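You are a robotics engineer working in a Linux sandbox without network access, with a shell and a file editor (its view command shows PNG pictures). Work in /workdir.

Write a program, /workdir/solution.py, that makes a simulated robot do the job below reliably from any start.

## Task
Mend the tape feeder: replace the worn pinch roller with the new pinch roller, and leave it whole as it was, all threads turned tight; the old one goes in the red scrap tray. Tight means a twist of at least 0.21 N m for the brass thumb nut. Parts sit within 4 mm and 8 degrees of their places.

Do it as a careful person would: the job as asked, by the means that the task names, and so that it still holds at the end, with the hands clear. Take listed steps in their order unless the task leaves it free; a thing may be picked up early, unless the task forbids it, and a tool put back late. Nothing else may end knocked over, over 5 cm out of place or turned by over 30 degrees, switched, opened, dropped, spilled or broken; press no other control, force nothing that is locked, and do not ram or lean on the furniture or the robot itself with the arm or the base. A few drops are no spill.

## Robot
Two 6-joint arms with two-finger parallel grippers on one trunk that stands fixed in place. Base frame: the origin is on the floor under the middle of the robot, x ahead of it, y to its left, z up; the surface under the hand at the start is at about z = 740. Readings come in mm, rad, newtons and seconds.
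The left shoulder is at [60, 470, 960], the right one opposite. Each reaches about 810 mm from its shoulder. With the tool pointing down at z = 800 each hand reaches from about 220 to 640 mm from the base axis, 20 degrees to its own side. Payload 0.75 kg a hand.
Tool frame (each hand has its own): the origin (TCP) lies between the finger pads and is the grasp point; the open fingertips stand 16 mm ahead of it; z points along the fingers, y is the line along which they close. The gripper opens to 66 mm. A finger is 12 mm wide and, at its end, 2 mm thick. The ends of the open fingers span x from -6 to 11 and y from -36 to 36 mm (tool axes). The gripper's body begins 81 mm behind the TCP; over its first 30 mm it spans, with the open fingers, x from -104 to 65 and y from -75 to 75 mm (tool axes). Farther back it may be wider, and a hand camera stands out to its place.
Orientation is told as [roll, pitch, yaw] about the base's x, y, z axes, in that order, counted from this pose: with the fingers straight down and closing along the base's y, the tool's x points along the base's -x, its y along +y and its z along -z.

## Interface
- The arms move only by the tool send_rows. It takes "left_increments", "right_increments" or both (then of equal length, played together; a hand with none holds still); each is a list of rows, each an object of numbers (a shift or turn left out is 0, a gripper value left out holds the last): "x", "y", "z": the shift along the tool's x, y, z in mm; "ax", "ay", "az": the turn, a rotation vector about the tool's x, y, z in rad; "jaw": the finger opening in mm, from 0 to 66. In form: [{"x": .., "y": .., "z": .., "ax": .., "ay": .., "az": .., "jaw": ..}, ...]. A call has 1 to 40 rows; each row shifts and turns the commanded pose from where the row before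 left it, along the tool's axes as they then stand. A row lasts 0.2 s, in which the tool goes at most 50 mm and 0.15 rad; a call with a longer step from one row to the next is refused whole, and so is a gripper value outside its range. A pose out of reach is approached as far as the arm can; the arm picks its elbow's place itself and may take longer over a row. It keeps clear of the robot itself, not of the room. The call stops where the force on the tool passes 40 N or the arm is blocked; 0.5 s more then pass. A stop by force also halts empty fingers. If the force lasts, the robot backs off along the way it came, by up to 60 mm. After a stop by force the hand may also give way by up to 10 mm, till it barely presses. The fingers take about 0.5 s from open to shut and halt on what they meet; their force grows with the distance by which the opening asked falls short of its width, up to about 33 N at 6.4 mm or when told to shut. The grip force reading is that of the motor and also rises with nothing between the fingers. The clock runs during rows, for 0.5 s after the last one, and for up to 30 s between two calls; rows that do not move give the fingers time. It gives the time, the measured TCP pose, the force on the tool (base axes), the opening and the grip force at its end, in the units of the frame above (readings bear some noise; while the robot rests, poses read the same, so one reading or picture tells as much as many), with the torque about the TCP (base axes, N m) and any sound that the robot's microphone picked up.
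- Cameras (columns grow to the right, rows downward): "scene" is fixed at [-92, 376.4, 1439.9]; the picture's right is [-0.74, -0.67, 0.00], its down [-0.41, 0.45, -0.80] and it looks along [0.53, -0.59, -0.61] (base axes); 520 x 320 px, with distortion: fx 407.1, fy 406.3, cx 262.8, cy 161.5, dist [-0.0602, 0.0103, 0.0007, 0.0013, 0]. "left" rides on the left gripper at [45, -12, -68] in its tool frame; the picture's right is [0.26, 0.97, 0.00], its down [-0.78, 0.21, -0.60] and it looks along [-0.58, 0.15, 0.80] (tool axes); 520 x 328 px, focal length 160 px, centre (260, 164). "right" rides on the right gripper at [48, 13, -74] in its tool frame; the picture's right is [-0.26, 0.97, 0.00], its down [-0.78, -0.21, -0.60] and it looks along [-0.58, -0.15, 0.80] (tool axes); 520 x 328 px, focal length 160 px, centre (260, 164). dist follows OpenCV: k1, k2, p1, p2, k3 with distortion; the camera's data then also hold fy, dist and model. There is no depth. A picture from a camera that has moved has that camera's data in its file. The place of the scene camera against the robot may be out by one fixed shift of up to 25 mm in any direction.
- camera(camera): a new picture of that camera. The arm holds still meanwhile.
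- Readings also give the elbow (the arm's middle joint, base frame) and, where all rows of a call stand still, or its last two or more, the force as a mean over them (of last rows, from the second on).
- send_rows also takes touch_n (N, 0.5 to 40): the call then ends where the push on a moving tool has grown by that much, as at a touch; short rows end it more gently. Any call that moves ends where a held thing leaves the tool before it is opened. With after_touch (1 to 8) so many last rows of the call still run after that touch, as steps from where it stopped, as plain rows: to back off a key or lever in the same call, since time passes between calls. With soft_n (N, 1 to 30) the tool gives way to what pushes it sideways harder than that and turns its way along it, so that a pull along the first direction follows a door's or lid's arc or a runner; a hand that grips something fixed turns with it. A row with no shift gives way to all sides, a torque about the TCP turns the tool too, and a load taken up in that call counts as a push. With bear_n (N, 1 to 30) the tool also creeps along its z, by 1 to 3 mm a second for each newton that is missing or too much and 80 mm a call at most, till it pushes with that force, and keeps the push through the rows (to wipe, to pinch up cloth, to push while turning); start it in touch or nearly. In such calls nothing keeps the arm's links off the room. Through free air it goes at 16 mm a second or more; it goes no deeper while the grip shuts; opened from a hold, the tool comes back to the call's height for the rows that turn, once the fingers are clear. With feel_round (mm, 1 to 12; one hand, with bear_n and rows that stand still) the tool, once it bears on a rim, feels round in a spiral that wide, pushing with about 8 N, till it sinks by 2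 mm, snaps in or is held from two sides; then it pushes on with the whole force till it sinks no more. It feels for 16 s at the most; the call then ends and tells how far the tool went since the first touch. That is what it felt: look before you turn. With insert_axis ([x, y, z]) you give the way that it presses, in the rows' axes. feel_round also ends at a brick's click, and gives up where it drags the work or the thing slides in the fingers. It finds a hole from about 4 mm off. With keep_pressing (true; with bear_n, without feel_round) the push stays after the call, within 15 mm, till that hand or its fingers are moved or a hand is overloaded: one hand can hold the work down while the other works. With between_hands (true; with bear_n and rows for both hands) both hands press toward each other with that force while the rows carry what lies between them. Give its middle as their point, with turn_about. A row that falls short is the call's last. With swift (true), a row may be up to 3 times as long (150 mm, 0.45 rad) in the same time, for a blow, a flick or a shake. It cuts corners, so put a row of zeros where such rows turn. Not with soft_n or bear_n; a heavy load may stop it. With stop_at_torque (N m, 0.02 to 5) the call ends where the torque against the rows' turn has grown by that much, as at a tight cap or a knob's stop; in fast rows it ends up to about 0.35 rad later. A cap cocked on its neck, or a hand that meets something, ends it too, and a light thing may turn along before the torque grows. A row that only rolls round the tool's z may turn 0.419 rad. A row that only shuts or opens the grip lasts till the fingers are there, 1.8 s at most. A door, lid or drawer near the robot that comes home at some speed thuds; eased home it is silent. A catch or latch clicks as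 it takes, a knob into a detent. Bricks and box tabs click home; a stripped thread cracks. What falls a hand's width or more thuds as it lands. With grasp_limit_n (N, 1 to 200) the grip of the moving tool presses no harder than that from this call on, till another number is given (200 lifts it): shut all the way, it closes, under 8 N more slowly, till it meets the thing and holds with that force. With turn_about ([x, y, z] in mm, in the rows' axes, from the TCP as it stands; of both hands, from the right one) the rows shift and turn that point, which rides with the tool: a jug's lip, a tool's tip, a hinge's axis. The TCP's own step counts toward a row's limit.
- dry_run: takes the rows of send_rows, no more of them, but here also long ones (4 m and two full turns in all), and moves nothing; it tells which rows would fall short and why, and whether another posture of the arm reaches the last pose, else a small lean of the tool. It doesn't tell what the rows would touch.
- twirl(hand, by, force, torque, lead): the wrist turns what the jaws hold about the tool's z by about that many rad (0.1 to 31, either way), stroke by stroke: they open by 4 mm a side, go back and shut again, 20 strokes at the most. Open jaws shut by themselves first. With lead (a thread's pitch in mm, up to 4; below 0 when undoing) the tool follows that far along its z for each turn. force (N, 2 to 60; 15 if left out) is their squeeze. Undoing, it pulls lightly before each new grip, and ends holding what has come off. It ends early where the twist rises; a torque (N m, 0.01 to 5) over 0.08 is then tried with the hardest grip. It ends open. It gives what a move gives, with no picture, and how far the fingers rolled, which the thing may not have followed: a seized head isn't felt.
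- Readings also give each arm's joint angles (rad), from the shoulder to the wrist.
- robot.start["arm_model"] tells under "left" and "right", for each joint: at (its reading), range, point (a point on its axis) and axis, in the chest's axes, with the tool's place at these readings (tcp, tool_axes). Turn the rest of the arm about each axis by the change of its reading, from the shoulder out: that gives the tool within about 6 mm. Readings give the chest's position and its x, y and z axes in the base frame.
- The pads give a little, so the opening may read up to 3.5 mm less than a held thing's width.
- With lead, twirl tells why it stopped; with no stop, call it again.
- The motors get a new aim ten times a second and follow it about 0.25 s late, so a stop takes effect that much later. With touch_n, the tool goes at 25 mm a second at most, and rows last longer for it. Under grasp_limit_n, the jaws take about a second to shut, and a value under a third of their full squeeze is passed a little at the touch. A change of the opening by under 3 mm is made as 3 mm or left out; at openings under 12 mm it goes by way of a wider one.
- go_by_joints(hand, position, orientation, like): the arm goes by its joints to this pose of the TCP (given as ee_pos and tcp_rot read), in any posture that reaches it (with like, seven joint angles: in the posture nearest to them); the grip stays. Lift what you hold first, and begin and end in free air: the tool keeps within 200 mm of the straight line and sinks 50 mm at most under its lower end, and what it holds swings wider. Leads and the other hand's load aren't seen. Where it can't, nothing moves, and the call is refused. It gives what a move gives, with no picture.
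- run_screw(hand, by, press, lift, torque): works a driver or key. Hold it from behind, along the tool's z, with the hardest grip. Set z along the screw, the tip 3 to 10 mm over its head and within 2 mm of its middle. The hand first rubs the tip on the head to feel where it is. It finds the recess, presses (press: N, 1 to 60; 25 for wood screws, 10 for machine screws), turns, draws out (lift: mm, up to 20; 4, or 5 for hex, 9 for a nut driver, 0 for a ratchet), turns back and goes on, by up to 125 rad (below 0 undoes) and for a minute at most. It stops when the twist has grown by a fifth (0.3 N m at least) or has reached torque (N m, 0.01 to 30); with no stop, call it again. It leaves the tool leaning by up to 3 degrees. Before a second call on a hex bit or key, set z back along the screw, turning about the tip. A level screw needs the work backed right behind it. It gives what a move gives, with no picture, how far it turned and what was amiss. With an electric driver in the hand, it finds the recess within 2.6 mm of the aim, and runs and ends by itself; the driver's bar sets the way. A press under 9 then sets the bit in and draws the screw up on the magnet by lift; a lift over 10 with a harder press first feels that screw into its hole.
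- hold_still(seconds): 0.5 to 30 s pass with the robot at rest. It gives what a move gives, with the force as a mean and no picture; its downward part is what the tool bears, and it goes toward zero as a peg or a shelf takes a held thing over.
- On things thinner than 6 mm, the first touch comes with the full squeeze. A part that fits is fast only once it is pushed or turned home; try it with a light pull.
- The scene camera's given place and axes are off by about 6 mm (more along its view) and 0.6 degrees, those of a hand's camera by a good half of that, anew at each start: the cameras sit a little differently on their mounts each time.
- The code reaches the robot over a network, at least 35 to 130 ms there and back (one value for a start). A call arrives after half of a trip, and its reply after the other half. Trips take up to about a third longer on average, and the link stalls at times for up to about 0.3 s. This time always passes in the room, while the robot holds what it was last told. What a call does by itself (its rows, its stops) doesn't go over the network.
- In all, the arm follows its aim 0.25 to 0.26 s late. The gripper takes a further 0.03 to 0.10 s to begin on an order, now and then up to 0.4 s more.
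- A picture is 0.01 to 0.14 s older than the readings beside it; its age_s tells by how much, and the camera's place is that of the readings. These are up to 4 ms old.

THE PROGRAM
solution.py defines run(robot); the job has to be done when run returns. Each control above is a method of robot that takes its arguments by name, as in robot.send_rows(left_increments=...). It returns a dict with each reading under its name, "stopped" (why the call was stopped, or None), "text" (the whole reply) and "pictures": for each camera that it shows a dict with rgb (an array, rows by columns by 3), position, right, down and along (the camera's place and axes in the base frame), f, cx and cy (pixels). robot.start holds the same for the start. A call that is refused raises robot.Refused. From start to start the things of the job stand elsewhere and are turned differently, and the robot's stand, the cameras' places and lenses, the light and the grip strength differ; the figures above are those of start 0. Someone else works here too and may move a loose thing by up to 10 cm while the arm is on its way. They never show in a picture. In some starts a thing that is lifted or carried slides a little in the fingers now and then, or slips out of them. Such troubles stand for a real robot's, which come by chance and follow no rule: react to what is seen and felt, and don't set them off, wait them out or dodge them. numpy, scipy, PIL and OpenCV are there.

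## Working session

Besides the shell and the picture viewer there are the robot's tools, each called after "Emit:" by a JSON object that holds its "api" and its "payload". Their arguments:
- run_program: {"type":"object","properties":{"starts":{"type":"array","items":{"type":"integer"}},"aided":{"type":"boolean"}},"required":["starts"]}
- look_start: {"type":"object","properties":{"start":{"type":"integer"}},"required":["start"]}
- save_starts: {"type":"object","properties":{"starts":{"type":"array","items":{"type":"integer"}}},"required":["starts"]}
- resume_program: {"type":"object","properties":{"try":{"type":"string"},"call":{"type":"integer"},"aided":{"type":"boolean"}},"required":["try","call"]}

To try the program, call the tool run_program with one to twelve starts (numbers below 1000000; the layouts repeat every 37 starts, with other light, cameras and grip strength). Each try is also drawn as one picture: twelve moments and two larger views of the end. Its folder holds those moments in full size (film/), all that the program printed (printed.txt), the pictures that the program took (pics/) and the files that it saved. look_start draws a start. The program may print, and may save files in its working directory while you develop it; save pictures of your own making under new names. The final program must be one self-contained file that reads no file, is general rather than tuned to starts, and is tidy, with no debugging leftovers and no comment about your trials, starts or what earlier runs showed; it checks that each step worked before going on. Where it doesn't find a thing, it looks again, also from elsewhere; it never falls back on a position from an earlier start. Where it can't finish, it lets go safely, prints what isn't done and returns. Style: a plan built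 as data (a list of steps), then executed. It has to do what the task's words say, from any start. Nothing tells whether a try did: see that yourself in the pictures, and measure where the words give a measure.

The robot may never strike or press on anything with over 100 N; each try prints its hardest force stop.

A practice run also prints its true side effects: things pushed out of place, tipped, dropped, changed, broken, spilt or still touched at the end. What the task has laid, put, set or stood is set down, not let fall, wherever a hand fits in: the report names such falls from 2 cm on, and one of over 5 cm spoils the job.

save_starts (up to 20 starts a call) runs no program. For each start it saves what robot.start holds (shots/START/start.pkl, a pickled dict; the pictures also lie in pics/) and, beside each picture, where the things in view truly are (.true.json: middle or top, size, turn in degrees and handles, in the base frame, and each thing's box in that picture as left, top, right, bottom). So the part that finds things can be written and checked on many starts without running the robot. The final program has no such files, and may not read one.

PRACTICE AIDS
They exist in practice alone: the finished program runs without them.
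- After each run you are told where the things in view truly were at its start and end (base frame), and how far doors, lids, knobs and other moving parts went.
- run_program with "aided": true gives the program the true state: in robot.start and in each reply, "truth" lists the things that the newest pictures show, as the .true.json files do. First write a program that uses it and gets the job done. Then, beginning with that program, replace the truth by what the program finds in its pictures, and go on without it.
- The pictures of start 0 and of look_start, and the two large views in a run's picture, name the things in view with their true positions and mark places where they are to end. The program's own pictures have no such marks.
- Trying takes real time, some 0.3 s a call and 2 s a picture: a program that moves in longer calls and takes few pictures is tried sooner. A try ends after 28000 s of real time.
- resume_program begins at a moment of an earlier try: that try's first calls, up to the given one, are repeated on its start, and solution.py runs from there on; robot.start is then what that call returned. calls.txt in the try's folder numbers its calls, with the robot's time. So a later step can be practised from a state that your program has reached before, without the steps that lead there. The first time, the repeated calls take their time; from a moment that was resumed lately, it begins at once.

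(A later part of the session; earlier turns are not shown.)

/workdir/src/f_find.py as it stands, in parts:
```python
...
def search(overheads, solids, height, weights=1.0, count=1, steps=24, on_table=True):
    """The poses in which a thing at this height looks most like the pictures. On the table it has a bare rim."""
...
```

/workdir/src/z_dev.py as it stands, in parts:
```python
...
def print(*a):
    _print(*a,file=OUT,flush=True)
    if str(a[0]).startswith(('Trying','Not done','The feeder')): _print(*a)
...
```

```bash
cd /workdir/src; cat g_ways.py h_steps.py
```

```text
# ---------------------------------------------------------------- planning

PITCHES = np.arange(-5, 6) * 0.12
REGRIP_COST = 1.2


def clearance(points, groups):
    """The least distance from these points to any solid of these groups."""
    return min(solid.distance(local).min() for solids, T in groups
               for local in [carry(inv(T), points)] for solid in solids)


def easiest(hand, part, poses, obstacles, rise, spare):
    """The cost and pose of the best of these tool poses: upright, within reach and with room around it."""
    fingers, body = gripper_points(part.opening)
    leans = [3 * lean_of(T) ** 2 if T[2, 2] < -0.5 else np.inf for T in poses]
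    best = np.inf, None
    for k in np.argsort(leans):
        T = poses[k]
        if leans[k] >= best[0]:
            break
        if hand.reaches(T, spare) and hand.reaches(raised(T, rise), spare):
            stretch = max(0, norm(wrist_of(hand.name, raised(T, rise))) - 570) / 36
            cost, tips = leans[k] + stretch ** 2 + 0.02 * inverse(hand.name, T)[5] ** 2, carry(T, fingers)
            if cost < best[0] and tips[:, 2].min() > TABLE - 3:
                room = min(clearance(tips, obstacles) + 4, clearance(carry(T, body), obstacles) / 2) - spare / 2
                cost += np.inf if room <= 0 else 4 / min(room, 12) - 1 / 3
                cost += 0.3 * max(0, TABLE + 2 - tips[:, 2].min())
                best = (cost, T) if cost < best[0] else best
    return best


def rise_from(part, pose):
    """How far the part has to go straight up to be free of the feeder."""
    return part.entry + 5 if pose[2, 3] > TABLE + 55 else 5


def grips_at(cell, part, pose, keys=None):
    """For each hand and pitch, the cost and tool pose of the best grip on the part in this pose."""
    obstacles = cell.obstacles(but=part)
    keys = keys or [(name, pitch) for name in HANDS for pitch in PITCHES]
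    found = {(name, pitch): easiest(cell.hands[name], part, [pose @ S @ part.grasp(pitch) for S in part.turns],
                                    obstacles, rise_from(part, pose), 2) for name, pitch in keys}
    return {key: grip for key, grip in found.items() if grip[1] is not None}


def best_leg(start, end):
    return min(((start[key][0] + end[key][0], key) for key in start if key in end), default=(np.inf, None))


def plan_way(cell, part, goals):
    """The hand and grip that take the part to one of the goals, or else to a place on the way there.

    Goals are pairs of a cost and a pose. Gives the hand, its pose, and the goals of this leg.
    """
    start = grips_at(cell, part, cell.pose_of(part))
    if not start:
        raise Trouble(f"no hand can get at the {part.name}")
    best, ends = (np.inf, None, None), {}
    for extra, pose in goals:
        if extra + min(cost for cost, _ in start.values()) >= best[0]:
            break
        end = {key: (cost + extra, T) for key, (cost, T) in grips_at(cell, part, pose).items()}
        ends = {key: min(ends.get(key, (np.inf,)), end.get(key, (np.inf,)), key=lambda e: e[0]) for key in {*ends, *end}}
        best = min(best, (*best_leg(start, end), goals), key=lambda way: way[0])
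    if best[0] > REGRIP_COST and ends:
        hands = [min(grips, key=lambda key: grips[key][0])[0] for grips in (start, ends)]
        for extra, pose in table_goals(cell, part, hands)[:60]:
            if REGRIP_COST + extra < best[0]:
                between = grips_at(cell, part, pose)
                cost, key = best_leg(start, between)
                cost += REGRIP_COST + extra + best_leg(between, ends)[0]
                best = min(best, (cost, key, [(0, pose)]), key=lambda way: way[0])
    if best[1] is None:
        raise Trouble(f"there is no way to move the {part.name}")
    return cell.hands[best[1][0]], start[best[1]][1], best[2]


def plan_put(cell, hand, goals):
    """The pose in which the hand had best set down what it holds."""
    part, best = hand.held, (np.inf, None)
    obstacles = cell.obstacles(but=part)
    for extra, pose in goals:
        if extra >= best[0]:
            break
        cost, T = easiest(hand, part, [pose @ S @ inv(part.grip) for S in part.turns], obstacles, rise_from(part, pose), -2)
        best = min(best, (cost + extra, T), key=lambda way: way[0])
    if best[1] is None:
        raise Trouble(f"the {part.name} cannot be put in its place as it is held")
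    return best[1] @ part.grip


def check_put(cell, hand, T):
    """Makes sure that the held part, as it now sits in the fingers, can be put down with this tool pose."""
    part = hand.held
    if easiest(hand, part, [T], cell.obstacles(but=part), rise_from(part, T @ part.grip), -5)[1] is None:
        raise Trouble(f"the {part.name} has shifted too far in the fingers")


def table_goals(cell, part, hands, keep_middle_free=False):
    """Bare places on the table for the part, the handiest for these hands first."""
    places = np.mgrid[250:600:15, -540:541:15].reshape(2, -1).T.astype(float)
    spans = {name: norm(places - SHOULDER[name][:2]) for name in HANDS}
    costs = 0.002 * norm(places - (cell.calibration.feeder() @ part.seat)[:2, 3])
    costs += sum(3 * (np.maximum(spans[name] - 570, 0) / 190) ** 2 for name in hands)
    costs += keep_middle_free * 0.5 * (np.maximum(*spans.values()) < 720)
    reach = part.extent[0] - part.width / 2
    goals = []
    for heading in np.arange(6 if reach > 1 else 1) * np.pi / 6:
        spine = np.linspace(-reach, reach, 7)[:, None] * (np.cos(heading), np.sin(heading))
        room = room_on_table(cell, places[:, None] + spine, part).min(1) - part.width / 2
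        for k in np.flatnonzero(room > 22):
            cost = costs[k] + 25 / min(room[k], 70) - 25 / 70
            goals.append((cost, frame((*places[k], TABLE + part.foot), rz(heading))))
    if not goals:
        raise Trouble(f"there is no room on the table for the {part.name}")
    goals.sort(key=lambda goal: goal[0])
    return [(cost - goals[0][0], pose) for cost, pose in goals[:400]]


def tray_goals(cell, part):
    return [(abs(y) / 100 + abs(yaw), cell.tray.pose @ frame((0, y, 4 + part.foot), rz(yaw)))
            for y, yaw in ((0, 0), (-10, 0), (10, 0), (0, -0.25), (0, 0.25))]


# ---------------------------------------------------------------- handling

def rest_pose(hand):
    return hand.tool_at(np.array([300, -420 * SIDE[hand.name], TABLE + 320]))


def make_way(cell, working=None):
    for hand in cell.hands.values():
        if hand is not working and norm(hand.miss(rest_pose(hand))[:3]) > 40:
            hand.travel(rest_pose(hand))


def nearest_hand(cell, pose):
    return min(cell.hands.values(), key=lambda hand: norm(pose[:3, 3] - SHOULDER[hand.name]))


def check_seen(cell, *things):
    for thing in things:
        if cell.pose_of(thing) is None:
            raise Trouble(f"the {thing.name} is nowhere to be seen")


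def watch_feeder(cell, view):
    cell.calibration.loosen_feeder(1.0, 0.01)
    if not cell.learn_feeder(view):
        raise Trouble("the feeder is not where it was")


def look_at(cell, hand, thing, spread, needed=0.45):
    """Looks at the thing again from where the hand is."""
    view = hand.look()
    if thing.fitted is not None:
        return watch_feeder(cell, view)
    seen, share = cell.fit_pose(cell.past_load(view), thing, thing.pose, [spread, spread, 1.5, 0.01, 0.01, spread / 50],
                                enough=needed + 0.25)
    if share < needed:
        thing.decoys.append(thing.pose[:2, 3])
        thing.lose(thing.pose[:3, 3])
        raise Trouble(f"the {thing.name} is not where it was")
    thing.pose = resting(seen)


def note_on_feeder(cell, part, seen):
    """Notes a part that is seen on the feeder as fitted if it lies in its place, and else as loose.

    A nut's height is known best from counting its turns. Failing that, it is taken as lower than it looks.
    """
    ends = np.array([(-part.extent[0], 0, 0), (part.extent[0], 0, 0)])
    local = inv(cell.calibration.feeder() @ part.seat) @ seen
    off, height = carry(local, ends) - ends * np.sign(local[0, 0]), local[2, 3]
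    centred = norm(local[:2, 3]) < 4 and abs(off[:, 1]).max() < 4
    if not (centred and lean_of(local) < 0.15 and height < part.thread + 3.5 and off[:, 2].max() < part.thread + 6):
        part.pose, part.fitted = resting(seen), None
    elif part.fitted is None or abs(part.height() - height) > 2.5:
        part.pose, part.fitted = None, raised(part.seat, np.clip(height - 1.5, 0, part.thread))


def check_fitted(cell, hand, part):
    """Sees to it that the part lies in its place on the feeder."""
    view = hand.look()
    watch_feeder(cell, view)
    seen, share = cell.fit_pose(view, part, cell.pose_of(part), [1, 1, 2, 0.02, 0.02, 0.02], enough=0.65)
    if share < 0.4:
        part.lose(cell.pose_of(part)[:3, 3])
    else:
        note_on_feeder(cell, part, seen)
    if part.fitted is None:
        raise Trouble(f"the {part.name} is not in its place")


def grips(hand, part):
    return abs(hand.reading("opening") - part.width) < 4


def check_hold(hand):
    if not grips(hand, hand.held):
        raise Trouble(f"the {hand.held.name} is not in the fingers")


def shut_on(hand, part):
    hand.jaw(0)
    if not grips(hand, part):
        raise Trouble(f"the fingers missed the {part.name}")


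def lift_out(cell, hand, part):
    """Lifts the part that the fingers have shut on, and looks how it sits in them.

    If it is held back, or a loose part does not sit as it should, it is lowered again. Tells whether it is up.
    """
    start, pose, fitted = hand.pose(), part.pose, part.fitted
    rise = rise_from(part, cell.pose_of(part)) + 2
    grip = max((inv(start) @ cell.pose_of(part) @ S for S in part.turns), key=lambda G: G[1, 1])
    grip[1, 3] = 0
    hand.held, part.grip, part.pose, part.fitted = part, grip, None, None
    if hand.lift(rise, 10 if part.thread else 28):
        check_hold(hand)
        if cell.learn_grip(hand.look()) or fitted is not None:
            return True
    hand.held, part.grip, part.pose, part.fitted = None, None, pose, fitted
    hand.lower(start)
    return False


def pick(cell, hand, part, T):
    grasp = inv(cell.pose_of(part)) @ T
    hand.travel(hand.within_reach(raised(T, 60)), jaw=part.opening)
    look_at(cell, hand, part, 5)
    hand.move(hand.within_reach(raised(cell.pose_of(part) @ grasp, 28)))
    look_at(cell, hand, part, 2)
    T = cell.pose_of(part) @ grasp
    hand.settle(raised(T, 5), flat=1.5, height=2)
    hand.settle(T, flat=1.2)
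    shut_on(hand, part)
    if not lift_out(cell, hand, part):
        raise Trouble(f"the {part.name} does not come up as it should")


def let_go(hand):
    part = hand.held
    hand.held = part.grip = None
    hand.jaw(part.opening)
    hand.withdraw()


def hover(cell, hand, goal):
    hand.travel(hand.within_reach(raised(goal @ inv(hand.held.grip), CLEAR - 10 - goal[2, 3])))
    check_hold(hand)


def set_down(cell, hand, goal):
    part = hand.held
    hand.move(hand.within_reach(raised(goal, 45) @ inv(part.grip)))
    check_hold(hand)
    cell.learn_grip(hand.look())
    T = goal @ inv(part.grip)
    check_put(cell, hand, T)
    hand.move(hand.within_reach(raised(T, 20)), hand.within_reach(raised(T, 6)), step=12)
    hand.lower(raised(T, -8))
    part.pose = levelled(hand.pose() @ part.grip)
    let_go(hand)
    look_at(cell, hand, part, 3)


def put_on_table(cell, hand, goals=None):
    part = hand.held
    for _ in range(4):
        goal = plan_put(cell, hand, goals or table_goals(cell, part, [hand.name], keep_middle_free=True))
        hover(cell, hand, goal)
        if is_bare(cell, hand.look(), part, goal):
            return set_down(cell, hand, goal)
        goals = None
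    raise Trouble(f"there is no bare place for the {part.name}")


def put_in_tray(cell, hand):
    part = hand.held
    hover(cell, hand, plan_put(cell, hand, tray_goals(cell, part)))
    look_at(cell, hand, cell.tray, 6, 0.3)
    set_down(cell, hand, plan_put(cell, hand, tray_goals(cell, part)))
    if not in_tray(cell, part):
        raise Trouble(f"the {part.name} is not in the tray")


def insert(cell, hand):
    """Lowers the held part into its place on the feeder; a nut, onto the start of its thread."""
    part = hand.held
    seat = inv(cell.calibration.feeder()) @ plan_put(cell, hand, [(0, cell.calibration.feeder() @ part.seat)])

    def above(height, dx=0.0, dy=0.0):
        return cell.calibration.feeder() @ shift(dx, dy, height) @ seat @ inv(part.grip)

    def look_again():
        check_hold(hand)
        view = hand.look()
        watch_feeder(cell, view)
        if not cell.learn_grip(view):
            raise Trouble(f"the {part.name} does not sit in the fingers as it should")
        check_put(cell, hand, above(0))

    hand.travel(hand.within_reach(above(part.entry + 35)))
    look_again()
    for dx, dy in ((0, 0), (0, 0), (1, 0), (-1, 0), (0, 1), (0, -1)):
        hand.settle(hand.within_reach(above(part.entry + 7)), flat=1.0, height=2)
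        look_again()
        hand.settle(above(part.entry + 2.5, dx, dy), flat=0.35, height=1.2, tilt=0.008)
        hand.lower(above(part.thread - 3, dx, dy))
        if hand.miss(above(part.thread))[2] < 2:
            part.fitted = raised(part.seat, part.thread)
            let_go(hand)
            return check_fitted(cell, hand, part)
        hand.move(raised(hand.pose(), 4), step=4)
    raise Trouble(f"the {part.name} does not go into its place")


def bring(cell, part, goals):
    """Picks the part up so that it can be put at one of the goals, and gives the hand that holds it.

    Where that takes a change of grip or hand, it is made on the table.
    """
    for _ in range(3):
        check_seen(cell, part)
        hand, T, leg = plan_way(cell, part, goals)
        make_way(cell, hand)
        pick(cell, hand, part, T)
        if leg is goals:
            return hand
        put_on_table(cell, hand, leg)
    raise Trouble(f"the {part.name} cannot be brought to its place")


# ----------------------------------------------------------------- threads

LEAD = 1.0
TWIST, TWIST_PER_RAD = 0.42, 1.6


class Strokes:
    """Turns a nut by rolling the wrist or, where the tool has to lean far, by swinging it about the stud."""

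    def __init__(self, cell, nut):
        self.cell, self.nut, self.hand = cell, nut, nearest_hand(cell, cell.pose_of(nut))
        self.offset, self.rise, top = 0.0, 0.0, nut.entry + 3 - nut.height()
        for self.lean, spare in ((0, 15), (0.03, 15), (0.06, 3)):
            if self.hand.reaches(raised(self.pose(0), top), spare):
                self.offset = -SIDE[self.hand.name] * self.hand.joints_for(self.pose(0))[5]
                self.sweep = 2.87
                return
        for spare, self.lean, self.sweep in itertools.product((10, 0), (0.36, 0.48, 0.6), (1.0, 0.9, 0.8, 0.7, 0.6)):
            ends = [raised(self.pose(roll), dz) for roll in (-self.sweep, self.sweep) for dz in (0, top)]
            if all(self.hand.reaches(T, spare) for T in ends):
                return
        raise Trouble("a thumb nut is out of reach")

    def most(self):
        """Twice as many strokes as the thread needs."""
        return int(2 * np.pi * self.nut.thread / LEAD / self.sweep)

    def pose(self, roll):
        """The tool's pose on the nut; a growing roll tightens."""
        middle = self.cell.pose_of(self.nut)[:3, 3]
        if self.lean < 0.1:
            return self.hand.tool_at(middle, -roll - self.offset, self.lean) @ shift(z=-self.nut.hold[1])
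        return frame(middle, rz(bearing(middle - SHOULDER[self.hand.name]) - roll)) @ self.nut.grasp(-self.lean)

    def approach(self, roll):
        hand = self.hand
        make_way(self.cell, hand)
        hand.travel(hand.within_reach(raised(self.pose(0), 50)), jaw=self.nut.opening)
        watch_feeder(self.cell, hand.look())
        hand.move(hand.within_reach(raised(self.pose(roll), 20)))
        check_fitted(self.cell, hand, self.nut)

    def take(self, roll):
        """Shuts the fingers on the nut and bears down on it lightly, which keeps it on its thread."""
        self.hand.settle(raised(self.pose(roll), 0.5 - self.nut.height() / 4))
        shut_on(self.hand, self.nut)
        self.hand.move(raised(self.hand.pose(), -2))
        self.rise = self.hand.miss(self.pose(roll))[2] - 1

    def swing(self, start, end, **options):
        if self.lean < 0.1:
            return self.hand.roll(end - start, **options)
        rolls = np.linspace(start, end, int(abs(end - start) / 0.13) + 2)[1:]
        self.hand.move(*[raised(self.pose(roll), self.rise) for roll in rolls], **options)

    def turn(self, start, end, **options):
        """Turns the nut, and gives the height to which that would take it on an endless thread."""
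        height = self.nut.height() - LEAD * (end - start) / (2 * np.pi)
        self.nut.fitted = raised(self.nut.seat, np.clip(height, 0, self.nut.thread))
        self.swing(start, end, **options)
        if not grips(self.hand, self.nut):
            raise Trouble("the fingers slipped off a thumb nut")
        return height

    def go_back(self, start, end):
        """Opens the fingers, takes them back round the nut well above the bridge, and looks at the nut."""
        self.hand.jaw(42)
        self.rise = max(0, 5 - self.nut.height())
        self.hand.settle(raised(self.pose(start), self.rise + 1), flat=2.5, height=3, tilt=0.04)
        if self.lean < 0.1:
            self.hand.nudge(self.hand.pose() @ frame(axes=rz(end - start)))
        else:
            self.swing(start, end, stop_at_torque=0.35)
        check_fitted(self.cell, self.hand, self.nut)

    def twist(self):
        """The torque with which the nut resists tightening."""
        return -self.hand.read_pose()[:3, 2] @ self.hand.reading("ft_torque") / np.cos(self.lean)

    def tighten(self, roll):
        """Turns on from this roll in short steps. Tells whether the twist was reached within the stroke."""
        while roll < self.sweep:
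            step = np.clip((TWIST - self.twist()) / TWIST_PER_RAD, 0.025, 0.15)
            self.turn(roll, roll + step)
            roll += step
            if self.twist() > TWIST:
                self.hand.send([{"az": 0.0}] * 3)
                if self.twist() > TWIST - 0.02:
                    return True
        return False


def unscrew(cell, nut):
    """Undoes the nut and lifts it off its stud. Gives the hand that holds it."""
    strokes = Strokes(cell, nut)
    hand, sweep, spare = strokes.hand, strokes.sweep, 0.0
    strokes.approach(sweep)
    for _ in range(strokes.most()):
        strokes.take(sweep)
        spare += max(0, strokes.turn(sweep, -sweep) - nut.thread)
        if spare > 0.3 * LEAD:
            if lift_out(cell, hand, nut):
                return hand
            spare = -0.3 * LEAD
        strokes.go_back(-sweep, sweep)
    raise Trouble("a thumb nut does not come undone")


def screw_down(cell, nut):
    """Runs the nut down in long strokes, and tightens it in short steps by the twist that is felt."""
    strokes = Strokes(cell, nut)
    hand, sweep = strokes.hand, strokes.sweep
    strokes.approach(-sweep)
    for _ in range(strokes.most()):
        strokes.take(-sweep)
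        fast = np.clip((nut.height() / LEAD - 0.8) * 2 * np.pi, 0, 2 * sweep) - sweep
        if fast > -sweep:
            strokes.turn(-sweep, fast, stop_at_torque=0.35)
        if strokes.tighten(fast):
            hand.jaw(nut.opening)
            hand.withdraw()
            check_fitted(cell, hand, nut)
            if nut.height() > LEAD:
                raise Trouble("a thumb nut binds above its seat")
            nut.fitted = nut.seat
            return
        strokes.go_back(sweep, -sweep)
    raise Trouble("a thumb nut does not get tight")
```

```bash
cd /workdir/src; cat i_plan.py z_dev.py; cat ../dev/ed.py ../dev/lg.py ../dev/sum.py
```

```text
# ---------------------------------------------------------------- surveying

# x, y to the hand's own side, lean, and yaw away from the robot's middle.
LOOKOUTS = ((300, 420, 0.1, 0), (400, 430, -0.2, 0), (400, 220, 0.15, 0.4), (330, 200, -0.2, 0), (300, 200, -0.1, 0.8))
# Distance back from what is looked at, height, lean and yaw.
CLOSE_LOOKS = ((30, 175, 0, 0), (20, 175, 0, 1.4), (20, 175, 0, -1.4), (60, 160, 0.4, 0), (90, 210, -0.1, 0))


def look_around(cell):
    """Pictures of the whole table from high above it, from other places each time."""
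    views, scatter = [], min(cell.surveys, 2)
    cell.surveys += 1
    for hand in cell.hands.values():
        make_way(cell, hand)
        for lookout in LOOKOUTS:
            x, y, lean, yaw = lookout + scatter * cell.random.uniform(-1, 1, 4) * (20, 25, 0.05, 0.3)
            place = np.array([x, -y * SIDE[hand.name], TABLE + 330])
            hand.travel(hand.within_reach(hand.tool_at(place, -yaw * SIDE[hand.name], lean)), jaw=66)
            views.append(hand.look())
            if hand.name not in cell.calibrated:
                cell.learn_mount(views[-1])
    return views


def close_looks(cell, hand, pose):
    make_way(cell, hand)
    way = (pose[:3, 3] - SHOULDER[hand.name])[:2]
    for back, height, lean, yaw in CLOSE_LOOKS:
        place = SHOULDER[hand.name][:2] + way * min(1 - back / norm(way), 560 / norm(way))
        hand.travel(hand.within_reach(hand.tool_at(np.r_[place, TABLE + height], yaw, lean)))
        yield hand.look()


def calibrate(cell, hand):
    """Looks at the feeder in several postures, to learn where the hand and its camera truly are."""
    views, seen = [], []
    for view in close_looks(cell, hand, cell.calibration.feeder()):
        cell.learn_mount(view)
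        views.append(view)
        seen.append(cell.learn_feeder(view, spot_feeder(cell, view) if sum(seen) < 2 else None))
    if sum(was_seen or cell.learn_feeder(view) for view, was_seen in zip(views, seen)) < 3:
        raise Trouble("the feeder is not where it was")
    cell.calibrated.add(hand.name)
    return views


def shows_paint(cell, overheads, part, pose):
    """Whether the part's body, were it in this pose, shows its paint in the pictures."""
    body, feeder, into_feeder = part.solids[0], Model(cell.feeder_solids()), inv(cell.calibration.feeder())
    points, sums = carry(pose, np.vstack([0.4 * body.corners, 0.7 * body.corners])), np.zeros(2)
    for overhead in overheads:
        clear = ~feeder.hides(carry(into_feeder, points), carry(into_feeder, inv(overhead.into_camera)[:3, 3]))
        sums += overhead.matches(body.paint, points[None])[0, clear].sum(0)
    return sums[0] > 0.3 * sums[1]


def seek(cell, part, views, guesses):
    """Of the poses near these guesses, the one in which the part agrees best with all pictures, or None."""
    overheads, best = [Overhead(cell, view) for view in views], (0.45, None)
    for _ in range(2):
        for view, (guess, spread) in itertools.product(views, guesses):
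            pose, share = cell.fit_pose(view, part, guess, spread, 12, 0.8)
            if share > best[0] and pose[2, 2] > 0.7 and shows_paint(cell, overheads, part, pose):
                shares = [cell.fit_pose(other, part, pose, part.sway(0.7), 1)[1] for other in views]
                best = max(best, (np.mean(sorted(shares)[-3:]), pose), key=lambda fit: fit[0])
        if best[1] is None:
            break
        guesses = [(best[1] @ shift(along * part.extent[0]), part.sway(3)) for along in (0, -0.12, 0.12, -0.25, 0.25)]
    return best[1]


def seek_on_feeder(cell, part):
    """Looks whether a lost part lies on the feeder, in its place or on any ledge. Gives the pictures."""
    cell.calibration.loosen_feeder(1.0, 0.01)
    between = cell.calibration.feeder() @ shift(part.seat[0, 3] / 2)
    views = [view for view in close_looks(cell, nearest_hand(cell, between), between) if cell.learn_feeder(view)]
    feeder, overheads = cell.calibration.feeder(), [Overhead(cell, view) for view in views]
    for overhead in overheads:
        overhead.block([solid for solid in cell.feeder_solids() if solid.paint == part.solids[0].paint], feeder)
    guesses = [(feeder @ raised(part.seat, height), part.sway(mm))
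               for height, mm in ((part.thread / 2, 2), (part.entry - 3, 2), (0.7 * part.entry, 5))]
    for ledge in LEDGES if views else ():
        found = search(overheads, part.solids, TABLE + ledge + part.foot, norm(MAP - feeder[:2, 3]) < 110, on_table=False)
        guesses += [(pose, part.sway(4)) for score, pose in found if score > 0.3]
    seen = seek(cell, part, views, guesses)
    if seen is not None:
        note_on_feeder(cell, part, seen)
    return views


def seek_in_tray(cell, part):
    views = list(close_looks(cell, nearest_hand(cell, cell.tray.pose), cell.tray.pose))
    guesses = [(cell.tray.pose @ shift(0, y, 4 + part.foot), [10, 8, 1.5, 0.02, 0.02, 0.15]) for y in (-24, 0, 24)]
    seen = seek(cell, part, views, guesses)
    if seen is not None:
        part.pose = resting(seen)


def lost_near(cell, pose):
    return [part for part in cell.parts.values() if cell.pose_of(part) is None and part.grip is None
            and part.last_seen is not None and pose is not None and norm(part.last_seen - pose[:2, 3]) < 130]


def survey(cell):
    """Finds out where everything is."""
    views = look_around(cell)
    find_feeder(cell, views)
    for hand in cell.hands.values():
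        if hand.name not in cell.calibrated:
            views += calibrate(cell, hand)
    for part in lost_near(cell, cell.calibration.feeder()):
        views += seek_on_feeder(cell, part)
    map_table(cell, views)
    for part in lost_near(cell, cell.tray.pose):
        seek_in_tray(cell, part)


def free_hands(cell):
    """Sets down what the hands hold, lets go of what they only touch, and takes them out of the way."""
    for hand in sorted(cell.hands.values(), key=lambda hand: hand.pose()[2, 3]):
        if hand.held and not grips(hand, hand.held):
            hand.held.lose(hand.pose()[:3, 3])
            hand.held = None
        if hand.held:
            put_on_table(cell, hand)
        elif hand.reading("grasp_force") > 5:
            hand.jaw(min(hand.reading("opening") + 16, 66))
    make_way(cell)


# --------------------------------------------------------------------- job

def take_stock(cell):
    check_seen(cell, cell.tray, cell.parts["new roller"])


def take_off(cell, part):
    check_seen(cell, part)
    if part.fitted is not None and part.thread:
        put_on_table(cell, unscrew(cell, part))
    elif not lies_on_table(cell, part) and not in_tray(cell, part):
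        goals = table_goals(cell, part, [nearest_hand(cell, cell.pose_of(part)).name], keep_middle_free=True)
        put_on_table(cell, bring(cell, part, goals), goals)


def scrap(cell, part):
    take_stock(cell)
    if not in_tray(cell, part):
        put_in_tray(cell, bring(cell, part, tray_goals(cell, part)))


def fit(cell, part):
    if part.fitted is None:
        insert(cell, bring(cell, part, [(0, cell.calibration.feeder() @ part.seat)]))


def fasten(cell, nut):
    fit(cell, nut)
    screw_down(cell, nut)


PLAN = [
    ("look over the table", survey),
    ("find the scrap tray and the new roller", take_stock),
    ("take off the first thumb nut", take_off, "first nut"),
    ("take off the second thumb nut", take_off, "second nut"),
    ("take off the pressure bridge", take_off, "bridge"),
    ("put the worn roller in the scrap tray", scrap, "worn roller"),
    ("lay the new roller in the feeder", fit, "new roller"),
    ("put the pressure bridge back", fit, "bridge"),
    ("screw the first thumb nut tight", fasten, "first nut"),
    ("screw the second thumb nut tight", fasten, "second nut"),
    ("take the hands away", make_way),
]
TRIES = 6


def carry_out(cell, task, step, *names):
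    """Does one step of the plan. After any trouble it frees the hands, looks at everything anew and tries again."""
    for attempt in range(TRIES):
        try:
            if attempt:
                free_hands(cell)
                survey(cell)
            step(cell, *[cell.parts[name] for name in names])
            return True
        except Trouble as trouble:
            print(f"Trying to {task}: {trouble}.")
    return False


def run(robot):
    cell = Cell(robot)
    for k, step in enumerate(PLAN):
        if not carry_out(cell, *step):
            carry_out(cell, "let go", free_hands)
            print("Not done: " + "; ".join(task for task, *_ in PLAN[k:]) + ".")
            return
    print("The feeder is mended.")


# ---- dev
import pickle, time, functools, zlib
RESUME=None; LOG=[]; OUT=open('out.txt','w'); VERB=True
_print=print
def print(*a):
    _print(*a,file=OUT,flush=True)
    if str(a[0]).startswith(('Trying','Not done','The feeder')): _print(*a)
np.set_printoptions(suppress=True,linewidth=250,precision=2)
def things(c): return {**c.parts,'tray':c.tray,'rest':c.rest,'leaflet':c.leaflet,'frame':c.frame}
def snapshot(c,full=False):
    return dict(x=c.calibration.x.copy(),P=c.calibration.P.astype(float if full else np.float32),aim={n:h.aim.copy() for n,h in c.hands.items()},play={n:h.extra_play.copy() for n,h in c.hands.items()},
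        held={n:[k for k,p in c.parts.items() if p is h.held] for n,h in c.hands.items()},things={k:copy.deepcopy((p.fitted,p.pose,p.grip,p.last_seen,p.decoys)) for k,p in things(c).items()},calibrated=set(c.calibrated),surveys=c.surveys,
        bare=c.bare.copy() if full and c.bare is not None else None)
def restore(c,s):
    c.calibration.x,c.calibration.P=s['x'].copy(),s['P'].astype(float); c.calibrated=set(s['calibrated']); c.bare=s['bare']; c.surveys=s['surveys']
    for k,p in things(c).items(): p.fitted,p.pose,p.grip,p.last_seen,p.decoys=copy.deepcopy(s['things'][k])
    for n,h in c.hands.items(): h.aim=s['aim'][n].copy(); h.extra_play=s['play'][n].copy(); h.held=c.parts[s['held'][n][0]] if s['held'][n] else None
MARKS={}
class Proxy:
    def __init__(s,robot):
        s.robot=robot; s.start=robot.start; s.Refused=robot.Refused; s.npic=0; s.cell=None
        if RESUME:
            old,marks=pickle.load(open('/workdir/runs/%s/log.pkl'%RESUME[0],'rb')); n,s.snap=marks[RESUME[1]]
            LOG.extend(old[:n+1]); s.start=old[0][2]; s.npic=sum(e[0]=='camera' for e in LOG); MARKS.update({k:v for k,v in marks.items() if v[0]<=n})
        else: LOG.append(('start',{},s.start,None))
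    def __getattr__(s,name):
        def f(**k):
            snap=snapshot(s.cell) if s.cell else None
            try: r=getattr(s.robot,name)(**k)
            except s.robot.Refused as e: print('  REFUSED',name,str(e)[:150]); raise
            LOG.append((name,k,r,snap))
            if name=='camera': print('  [pic %d call %d %s]'%(s.npic,len(LOG)-1,k['camera'])); s.npic+=1
            else:
                t=[l for l in r['text'].split('\n') if l and not l.startswith(('t:','left_','right_','chest','left joints','right joints')) and 'stops so far' not in l]
                t=[l for l in t if 'by its joints' not in l]
                if r.get('stopped') or t: print('  [call %d %s]'%(len(LOG)-1,name),r.get('stopped'),t)
            return r
        return f
def mark(cell,name): MARKS[name]=(len(LOG)-1,snapshot(cell,True)); print('==== MARK',name,'call',len(LOG)-1,'t',cell.state['t'])
def show(tag,h,T=None):
    m=h.miss(T) if T is not None else np.zeros(6); F=inv(h.cell.calibration.feeder())@h.pose()
    print(tag,h.name[0],'t',h.cell.state['t'],'inF',F[:3,3].round(1),'miss',m[:3].round(1),np.degrees(m[3:]).round(1),'lag',((h.aim-h.joints())*1000).round().astype(int),'q6 %.2f'%h.joints()[5],'F',h.reading('wrist_force'),h.reading('ft_torque'),'jaw',h.reading('opening'),h.reading('grasp_force'))
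def truth(name):
    for e in LOG[::-1]:
        t=[t for t in e[2].get('truth') or [] if t['name']==name and 'centre' in t]
        if t: return t
    return []
def tpose(t,z=None): return frame([*t['centre'][:2],t['centre'][2] if z is None else z],rz(np.radians(t['yaw'])))
def parts(keys=('nut','bridge','pinch')):
    tr=LOG[-1][2].get('truth')
    if not tr or not truth('tape feeder frame'): return
    f=truth('tape feeder frame')[0]; F=tpose(f,TABLE)
    print('     truth',f['centre'],f['yaw'],[(t['name'][:9],(carry(inv(F),t['centre'])).round(1).tolist(),t['yaw'],t['tilt']) for t in tr if 'centre' in t and t['name']!='thumb nut' and any(k in t['name'] for k in keys)])
def wrapm(cls,name,after):
    f=getattr(cls,name)
    def g(self,*a,**k):
        r=f(self,*a,**k); after(self,r,*a,**k); return r
    setattr(cls,name,g)
def wrapf(name,after,before=None):
    f=globals()[name]
    def g(*a,**k):
        if before: before(*a,**k)
        r=f(*a,**k); after and after(r,*a,**k); return r
    globals()[name]=g
def _bf(self,r,view,model,guess,spread,*a,**k):
    v=to_vector(inv(guess)@r[0]); print('     fit',len(model.solids),'share %.2f'%r[1],v[:3].round(1),np.degrees(v[3:]).round(1))
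def brief(T): return None if T is None else (*T[:3,3].round().astype(int).tolist(),round(np.degrees(bearing(T[:,0]))))
wrapm(Cell,'best_fit',_bf)
wrapm(Cell,'learn_mount',lambda s,r,v: print('     mount',r,s.calibration.mount(v.hand)[:3,3].round(1)))
wrapm(Cell,'learn_grip',lambda s,r,v: print('     grip',r,s.hands[v.hand].held.grip[:3,3].round(1),'z axis',s.hands[v.hand].held.grip[:3,2].round(3)))
wrapm(Hand,'look',lambda s,r: parts())
wrapm(Hand,'settle',lambda s,r,T,**k: show('  settle',s,T))
wrapm(Hand,'nudge',lambda s,r,T: show('      nudge',s,T))
wrapm(Strokes,'take',lambda s,r,a: show('  take',s.hand,s.pose(a)))
wrapm(Strokes,'go_back',lambda s,r,a,b: show('  back',s.hand,s.pose(b)))
wrapm(Hand,'way_across',lambda s,r,T: (len(r)>1 or s.room_along([s.pose(),*r])<35) and print('  DETOUR',len(r),'room %.0f direct %.0f'%(s.room_along([s.pose(),*r]),s.room_along([s.pose(),T]))))
wrapm(Hand,'lower',lambda s,r,T,*a,**k: show('  lower',s,T))
wrapm(Hand,'lift',lambda s,r,*a,**k: show('  lift %s'%r,s))
wrapm(Hand,'travel',lambda s,r,T,**k: show('  travel',s,T))
wrapm(Hand,'move',lambda s,r,*T,**k: k.get('step')==3 and show('      step',s,T[-1]))
wrapm(Strokes,'turn',lambda s,r,a,b,**k: show('  turn %.2f>%.2f h %.2f twist %.2f'%(a,b,r,s.twist()),s.hand))
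wrapm(Strokes,'approach',lambda s,r,a: print('  strokes lean',s.lean,'sweep',s.sweep))
wrapm(Strokes,'tighten',lambda s,r,a: r and print('  TIGHT %.2f lean %.2f'%(s.twist(),s.lean)))
wrapf('search',lambda r,o,solids,*a,**k: print('     search',solids[0].paint,[('%.2f'%s,brief(T)) for s,T in r]))
wrapf('map_table',lambda r,c,v: print('  MAP',{k:brief(c.pose_of(t)) for k,t in things(c).items()}))
wrapf('note_on_feeder',lambda r,c,p,seen: print('     seen',p.name,(inv(c.calibration.feeder()@p.seat)@seen)[:3,3].round(1),p.fitted is not None))
wrapf('is_bare',lambda r,c,v,p,T: print('     bare',r,brief(T)))
wrapf('plan_way',lambda r,c,p,g: print('  WAY',p.name,r[0].name,'lean %.0f'%np.degrees(np.arccos(min(1,-r[1][2,2]))),'direct' if r[2] is g else brief(r[2][0][1])))
_n=[0]
def _fh(c): _n[0]=len(LOG); mark(c,'%d recover %d'%(STEP[0],len(LOG)-1))
wrapf('free_hands',None,_fh)
STEP=[0]
def run(robot):
    p=Proxy(robot); cell=Cell(p); p.cell=cell; first=0
    if RESUME:
        restore(cell,p.snap); cell.state=[e[2] for e in LOG if 'left_ee_pos' in e[2]][-1]; print('resumed',cell.state['t'],robot.start.get('t')); first=int(RESUME[1].split()[0])
    try:
        if 'experiment' in globals(): return experiment(cell)
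        if RESUME and 'recover' in RESUME[1]:
            STEP[0]=first; carry_out(cell,'recover',lambda c:(free_hands(c),survey(c)))
        for k,step in list(enumerate(PLAN))[first:]:
            STEP[0]=k; mark(cell,'%d'%k); print('  STEP',step[0])
            if not carry_out(cell,*step):
                carry_out(cell,'let go',free_hands); print('Not done: from',step[0]); return
        print('The feeder is mended.')
    except Exception:
        import traceback; print(traceback.format_exc()); _print(traceback.format_exc()[-220:])
    finally: pickle.dump((LOG,MARKS),open('log.pkl','wb'))
import os; os.chdir('/workdir/src')
def sub(f,a,b,n=1):
    s=open(f).read(); assert s.count(a)>=1,(f,a); assert n!=1 or s.count(a)==1,(f,a,s.count(a)); open(f,'w').write(s.replace(a,b))
def between(f,a,b,new):
    s=open(f).read(); i=s.index(a); j=s.index(b,i) if b else len(s); open(f,'w').write(s[:i]+new+s[j:])
import sys,glob,pickle,numpy as np,cv2
np.set_printoptions(suppress=True,linewidth=220,precision=2)
exec(''.join(open(f).read() for f in sorted(glob.glob('/workdir/src/[a-i]_*.py'))))
sys.path.insert(0,'/workdir/dev'); from mont import montage
def load(run):
    L=pickle.load(open(glob.glob(f'/workdir/runs/{run}/log.pkl' if '_' in run else f'/workdir/runs/{run}_*/log.pkl')[0],'rb'))
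    return L[0] if isinstance(L,tuple) else L
class Stub:
    def __init__(s,L): s.start=L[0][2]
def cell_at(L,idx):
    """cell as it was after call idx"""
    c=Cell(Stub(L)); c.state=[e[2] for e in L[:idx+1] if 'left_ee_pos' in e[2]][-1]
    s=L[min(idx+1,len(L)-1)][3]
    if s and 'things' in s:
        c.calibration.x,c.calibration.P=s['x'].copy(),s['P'].astype(float)
        for k,p in {**c.parts,'tray':c.tray,'rest':c.rest,'leaflet':c.leaflet,'frame':c.frame}.items(): p.fitted,p.pose,p.grip,p.last_seen,p.decoys=copy.deepcopy(s['things'][k])
        for n,h in c.hands.items(): h.aim=s['aim'][n].copy(); h.held=c.parts[s['held'][n][0]] if s['held'][n] else None
    if s and 'parts' in s:
        c.calibration.x,c.calibration.P=s['x'].copy(),s['P'].copy()
        for k,p in c.parts.items(): p.fitted,p.pose,p.grip=s['parts'][k]
        for n,h in c.hands.items(): h.aim=s['aim'][n].copy(); h.held=c.parts[s['held'][n][0]] if s['held'][n] else None
    return c
def shot(L,k):
    """cell and view at picture k"""
    idx=[i for i,e in enumerate(L) if e[0]=='camera'][k]; cell=cell_at(L,idx)
    cell.robot.camera=lambda camera:L[idx][2]; n=L[idx][1]['camera']
    v=cell.hands[n].look() if n!='scene' else View(L[idx][2]['pictures'][n]); v.truth=L[idx][2].get('truth'); v.call=idx
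    return cell,v
def trace(run,a,b,hand):
    L=load(run)
    for i in range(a,min(b,len(L))):
        if L[i][0]=='camera': print(i,'camera'); continue
        c=cell_at(L,i); h=c.hands[hand]; h.aim=L[i][3]["aim"][hand]; F=inv(c.calibration.feeder())@h.pose(); A=inv(c.calibration.feeder())@c.calibration.tool(hand,h.aim)
        rows=L[i][1].get(hand+'_increments',[])
        print(i,L[i][0][:4],len(rows),'t',c.state['t'],'inF',F[:3,3].round(1),'aim',A[:3,3].round(1),'q',h.joints().round(3),'lag',((h.aim-h.joints())*1000).round().astype(int),'F',h.reading('wrist_force'),h.reading('opening'),L[i][2]['stopped'] or '')
def canvas(v,k=3,gamma=.7): return cv2.resize((255*(v.rgb/255.)**gamma).astype(np.uint8),None,fx=k,fy=k,interpolation=cv2.INTER_CUBIC)
def over(im,v,model,T,col=(255,0,255),outline=False):
    k=im.shape[1]/v.rgb.shape[1]; i=model.visible(inv(T)[:3,3],outline)
    for u in v.project(carry(T,model.points[i])):
        if abs(u).max()<2000: cv2.circle(im,tuple(np.round(((u+.5)*k-.5)*8).astype(int)),7,col,-1,cv2.LINE_AA,3)
    return im
def crop(im,x0,x1,y0,y1):
    k=im.shape[1]/520; return im[int(y0*k):int(y1*k),int(x0*k):int(x1*k)]
from lg import *
import re,os
def summ(d,detail=True):
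    txt=open(d+'/out.txt').read(); L,M=pickle.load(open(d+'/log.pkl','rb')); marks=sorted((v[0],k) for k,v in M.items())
    step=lambda i:[k for n,k in marks if n<=i][-1].split()[0]
    tight=re.findall(r'TIGHT (\S+) lean (\S+)',txt)
    n=0; ns=[]
    for l in txt.split('\n'):
        if l.startswith('      nudge'): n+=1
        elif l.startswith('  settle'): ns.append(n); n=0
    num=lambda s:np.array(s.split(),float)
    take=np.array([num(m) for m in re.findall(r'  take . t \S+ inF \[.*?\] miss \[(.*?)\]',txt)]).reshape(-1,3); back=np.array([num(m) for m in re.findall(r'  back . t \S+ inF \[.*?\] miss \[(.*?)\]',txt)]).reshape(-1,3)
    ok='mended' in txt[-200:]
    print(os.path.basename(d),'OK' if ok else 'FAIL','tight',' '.join('%s/%s'%t for t in tight),'nudges mean %.1f max %d'%(np.mean(ns or [0]),max(ns or [0])),*(('take z %.1f..%.1f'%(take[:,2].min(),take[:,2].max()),'back z %.1f..%.1f xy %.1f'%(back[:,2].min(),back[:,2].max(),norm(back[:,:2]).max())) if len(back) else ()))
    last={}; ev=[]
    for i,e in enumerate(L):
        for t in e[2].get('truth') or []:
            if 'centre' in t and not re.search('pinch|bridge|brass|drive',t['name']):
                k=t['name']; v=np.r_[t['centre'],t['yaw']]
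                if k in last and (norm(v[:3]-last[k][1][:3])>2.5 or abs(wrap(v[3]-last[k][1][3],360))>2.5): ev.append('%s[%s:%d-%d] %.0fmm %.0f°'%(k.split()[-1],step(i),last[k][2],i,norm(v[:3]-last[k][1][:3]),wrap(v[3]-last[k][1][3],360))); last[k]=(i,v,i)
                else: last[k]=(*last.get(k,(i,v))[:2],i)
        for s in re.findall(r'(?i)^.*(?:sound|thud|crack|click).*$',e[2].get('text',''),re.M): ev.append('%d %s'%(i,s[:60]))
    if ev: print('    moved',' | '.join(ev[:12]))
    for k,l in enumerate(txt.split('\n')):
        if l.startswith(('Trying','Traceback')): print('    %d %s'%(k+1,l[7:130]))
if __name__=='__main__':
    for a in sys.argv[1:]:
        for d in sorted(glob.glob('/workdir/runs/%s*'%a),key=lambda d:int(d.split('start')[1])):
            if '_' not in a or d.endswith(a): summ(d)
```

```bash
cd /workdir/dev; python3 sum.py 027_start28; grep -n -E "MARK|Trying|MAP|WAY|search (orange|wood)|truth" ../runs/027_start28/out.txt | awk -F: '$1>900' | grep -v "truth" | cut -c1-330 | head -60
```

```text
027_start28 OK tight 0.42/0.00 0.41/0.00 nudges mean 2.1 max 36 take z -3.8..1.5 back z -2.5..10.9 xy 2.6
    moved rest[6:475-476] 3mm -2° | rest[6:612-613] 5mm -2°
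    365 to take off the pressure bridge: the held thing left the tool.
    436 to take off the pressure bridge: the pressure bridge is nowhere to be seen.
    617 to lay the new roller in the feeder: the new pinch roller is not where it was.
    684 to lay the new roller in the feeder: the right hand is held up.
    734 to lay the new roller in the feeder: the new pinch roller is not where it was.
    803 to lay the new roller in the feeder: the right hand is held up.
907:==== MARK 7 call 649 t 948.9
909:  WAY pressure bridge right lean 0 direct
957:==== MARK 8 call 683 t 988.9
959:  WAY thumb nut right lean 0 direct
1264:==== MARK 9 call 943 t 1261.0
1266:  WAY thumb nut left lean 0 direct
1455:==== MARK 10 call 1084 t 1463.2
```

```bash
cd /workdir/dev; cat > t20.py <<'E'
import glob,re,numpy as np
rows=[]
for d in sorted(glob.glob('/workdir/runs/02[07]_*')):
    ls=open(d+'/out.txt').read().split('\n'); step=None
    for k,l in enumerate(ls):
        if l.startswith('==== MARK'): step=l.split()[2]
        if l.startswith('  lower') and step in '6789':
            inF=np.array(re.search(r'inF \[(.*?)\]',l).group(1).split(),float); m=np.array(re.search(r'miss \[(.*?)\]',l).group(1).split(),float); F=np.array(re.search(r' F \[(.*?)\]',l).group(1).split(),float)
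            if inF[2]>60: rows.append((step,d.split('/')[-1],k+1,m[2],F[2],np.hypot(*m[:2])))
for s in '6789':
    r=[x for x in rows if x[0]==s]; r.sort(key=lambda x:x[3])
    print(s,' '.join('%.1f'%x[3] for x in r)); print('   F',' '.join('%.0f'%x[4] for x in r)); print('   ',[(x[1],x[2]) for x in r[-4:]])
E
python3 t20.py; grep -h -o "jaw 2[0-9.]* [0-9.]*$" ../runs/027_*/out.txt | awk '{print int($3)}' | sort -n | uniq -c
```

```text
      4 30
     24 31
   1482 32
   1736 33
      3 34Traceback (most recent call last):
  File "/workdir/dev/t20.py", line 8, in <module>
    inF=np.array(re.search(r'inF \[(.*?)\]',l).group(1).split(),float); m=np.array(re.search(r'miss \[(.*?)\]',l).group(1).split(),float); F=np.array(re.search(r' F \[(.*?)\]',l).group(1).split(),float)
                                                                                                                                             ~~~~~~~~^^^^^^^^^^^^^^^^^^^^^^^^^^^^^^^^^^^^^^^^^^^^^^^^^^^^^
ValueError: could not convert string to float: '4.1,'
```

```bash
cd /workdir/dev; sed -i "s/group(1).split(),float)/group(1).replace(',',' ').split(),float)/g" t20.py; python3 t20.py; sed -n 600,870p ../runs/027_start28/out.txt | grep -E "MARK|Trying|MAP|WAY|search (orange|wood)|fit [23] |held|settle" | cut -c1-300
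```

```text
6 2.6 2.7 2.7 2.8 3.0 3.1 3.2 3.2 3.2 3.2 3.2 3.2 3.3 3.3 3.3 3.3 3.5 3.7 3.8 3.9
   F 10 9 9 14 10 12 5 10 11 10 6 10 9 9 11 8 4 -3 10 15
    [('020_start21', 467), ('020_start14', 539), ('027_start27', 539), ('020_start13', 860)]
7 1.6 1.8 1.8 2.2 2.4 2.4 2.4 2.5 2.5 2.5 2.5 2.5 2.5 2.7 2.7 2.9 2.9 3.0 3.2 3.3 21.5
   F 7 12 13 5 4 9 10 11 10 15 11 10 10 14 3 0 11 11 12 15 9
    [('027_start26', 563), ('020_start14', 589), ('020_start21', 579), ('027_start26', 538)]
8 0.2 0.4 0.5 0.8 1.0 1.1 1.2 1.2 1.6 1.7 1.7 1.9 1.9 2.0 2.1 2.3 2.9 4.0 4.7 5.0 5.0 5.8 6.8 6.8
   F 11 -3 6 8 3 2 8 9 7 12 13 8 10 9 -4 14 10 10 8 9 12 10 9 12
    [('020_start21', 625), ('020_start16', 548), ('027_start25', 567), ('027_start32', 564)]
9 -0.3 0.2 0.7 1.3 1.3 1.5 1.6 1.7 1.7 2.0 2.1 2.2 2.3 2.3 2.4 2.5 2.7 2.7 3.0 3.7 4.9 6.3
   F 11 12 7 1 8 12 10 12 6 10 3 13 9 10 12 -7 9 3 4 14 8 14
    [('027_start24', 898), ('027_start32', 758), ('027_start26', 984), ('020_start22', 815)]
     fit 2 share 0.68 [-0.1  0.   0.9] [ 0.  -0.3 -0.1]
     fit 2 share 0.68 [-0.1  0.   0.9] [ 0.  -0.3 -0.1]
     fit 2 share 0.67 [-0.2  0.7  0.2] [ 0.  -0.4 -0.3]
==== MARK 6 call 414 t 642.8
  WAY new pinch roller right lean 28 direct
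     fit 2 share 0.16 [-2.6  5.2 -0.5] [-0.   0.  -4.3]
Trying to lay the new roller in the feeder: the new pinch roller is not where it was.
==== MARK 6 recover 418 call 418 t 653.1
     search wood [('0.82', (516, 48, 740, 90))]
     search orange [('0.58', (564, -8, 758, 90))]
  MAP {'first nut': (472, -136, 746, 0), 'second nut': (400, 164, 746, 0), 'bridge': (552, -184, 757, 90), 'worn roller': (374, -314, 764, 16), 'new roller': (564, -8, 758, 90), 'tray': (372, -312, 740, 15), 'rest': (516, 48, 740, 90), 'leaflet': (738, -260, 740, -102), 'frame': (354, -44, 740, 59)}
  WAY new pinch roller right lean 31 direct
     fit 2 share 0.80 [3.5 0.5 0.1] [-0.  -0.4 -2. ]
     fit 2 share 0.75 [0.5 0.5 0.7] [-0.1 -0.6 -0.1]
Trying to lay the new roller in the feeder: the right hand is held up.
==== MARK 6 recover 475 call 475 t 721.9
     search wood [('0.82', (516, 48, 740, 90))]
     search orange [('0.58', (540, -12, 758, 158))]
  MAP {'first nut': (472, -136, 746, 0), 'second nut': (400, 164, 746, 0), 'bridge': (552, -180, 757, 90), 'worn roller': (374, -314, 764, 16), 'new roller': (540, -12, 758, 158), 'tray': (372, -316, 740, 15), 'rest': (516, 48, 740, 90), 'leaflet': (738, -260, 740, -102), 'frame': (356, -50, 740, 59
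  WAY new pinch roller right lean 22 direct
     fit 2 share 0.30 [ 24.2 -10.1  -0.1] [-0.  -0.4 20.1]
Trying to lay the new roller in the feeder: the new pinch roller is not where it was.
==== MARK 6 recover 513 call 513 t 774.0
     search wood [('0.83', (516, 48, 740, 90))]
     search orange [('0.59', (568, -4, 758, 90))]
  MAP {'first nut': (476, -136, 746, 0), 'second nut': (400, 164, 746, 0), 'bridge': (552, -184, 757, 90), 'worn roller': (374, -314, 764, 16), 'new roller': (568, -4, 758, 90), 'tray': (372, -316, 740, 15), 'rest': (516, 48, 740, 90), 'leaflet': (738, -260, 740, -102), 'frame': (354, -48, 740, 59)}
  WAY new pinch roller right lean 34 direct
     fit 2 share 0.81 [0.  3.5 1.6] [ 0.   0.1 -2.8]
     fit 2 share 0.84 [ 0.1 -0.3 -1.2] [ 0.  -0.2  0. ]
Trying to lay the new roller in the feeder: the right hand is held up.
==== MARK 6 recover 570 call 570 t 846.4
     search wood [('0.83', (512, 48, 740, 90))]
     search orange [('0.58', (568, -4, 758, 90))]
  MAP {'first nut': (472, -136, 746, 0), 'second nut': (400, 168, 746, 0), 'bridge': (552, -180, 757, 90), 'worn roller': (374, -314, 764, 16), 'new roller': (568, -4, 758, 90), 'tray': (372, -316, 740, 15), 'rest': (512, 48, 740, 90), 'leaflet': (738, -260, 740, -102), 'frame': (353, -54, 740, 59)}
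  WAY new pinch roller right lean 29 direct
     fit 2 share 0.81 [0.5 3.1 0.8] [ 0.  -0.  -2.8]
     fit 2 share 0.85 [-0.5 -0.3 -0.2] [-0.  -0.6  0.1]
  settle r t 914.0 inF [ 142.7 -158.7   32.7] miss [0.2 0.4 1.6] [ 0.1 -0.1  0.1] lag [  4 -28 -10  -2  -3   1] q6 2.25 F [-7.3, -8.3, 0.6] [0.17, -0.12, -0.01] jaw 54.0 0.1
  settle r t 914.8 inF [ 142.6 -159.1   27. ] miss [0.5 0.1 0.9] [ 0.  -0.1  0. ] lag [ 1 -3 -7  0 -5  3] q6 2.25 F [-11.5, -11.5, 5.2] [0.08, -0.11, 0.02] jaw 53.9 0.0
     fit 2 share 0.79 [-0.4 -0.3 -0.1] [-0.   1.3 -0.3]
```

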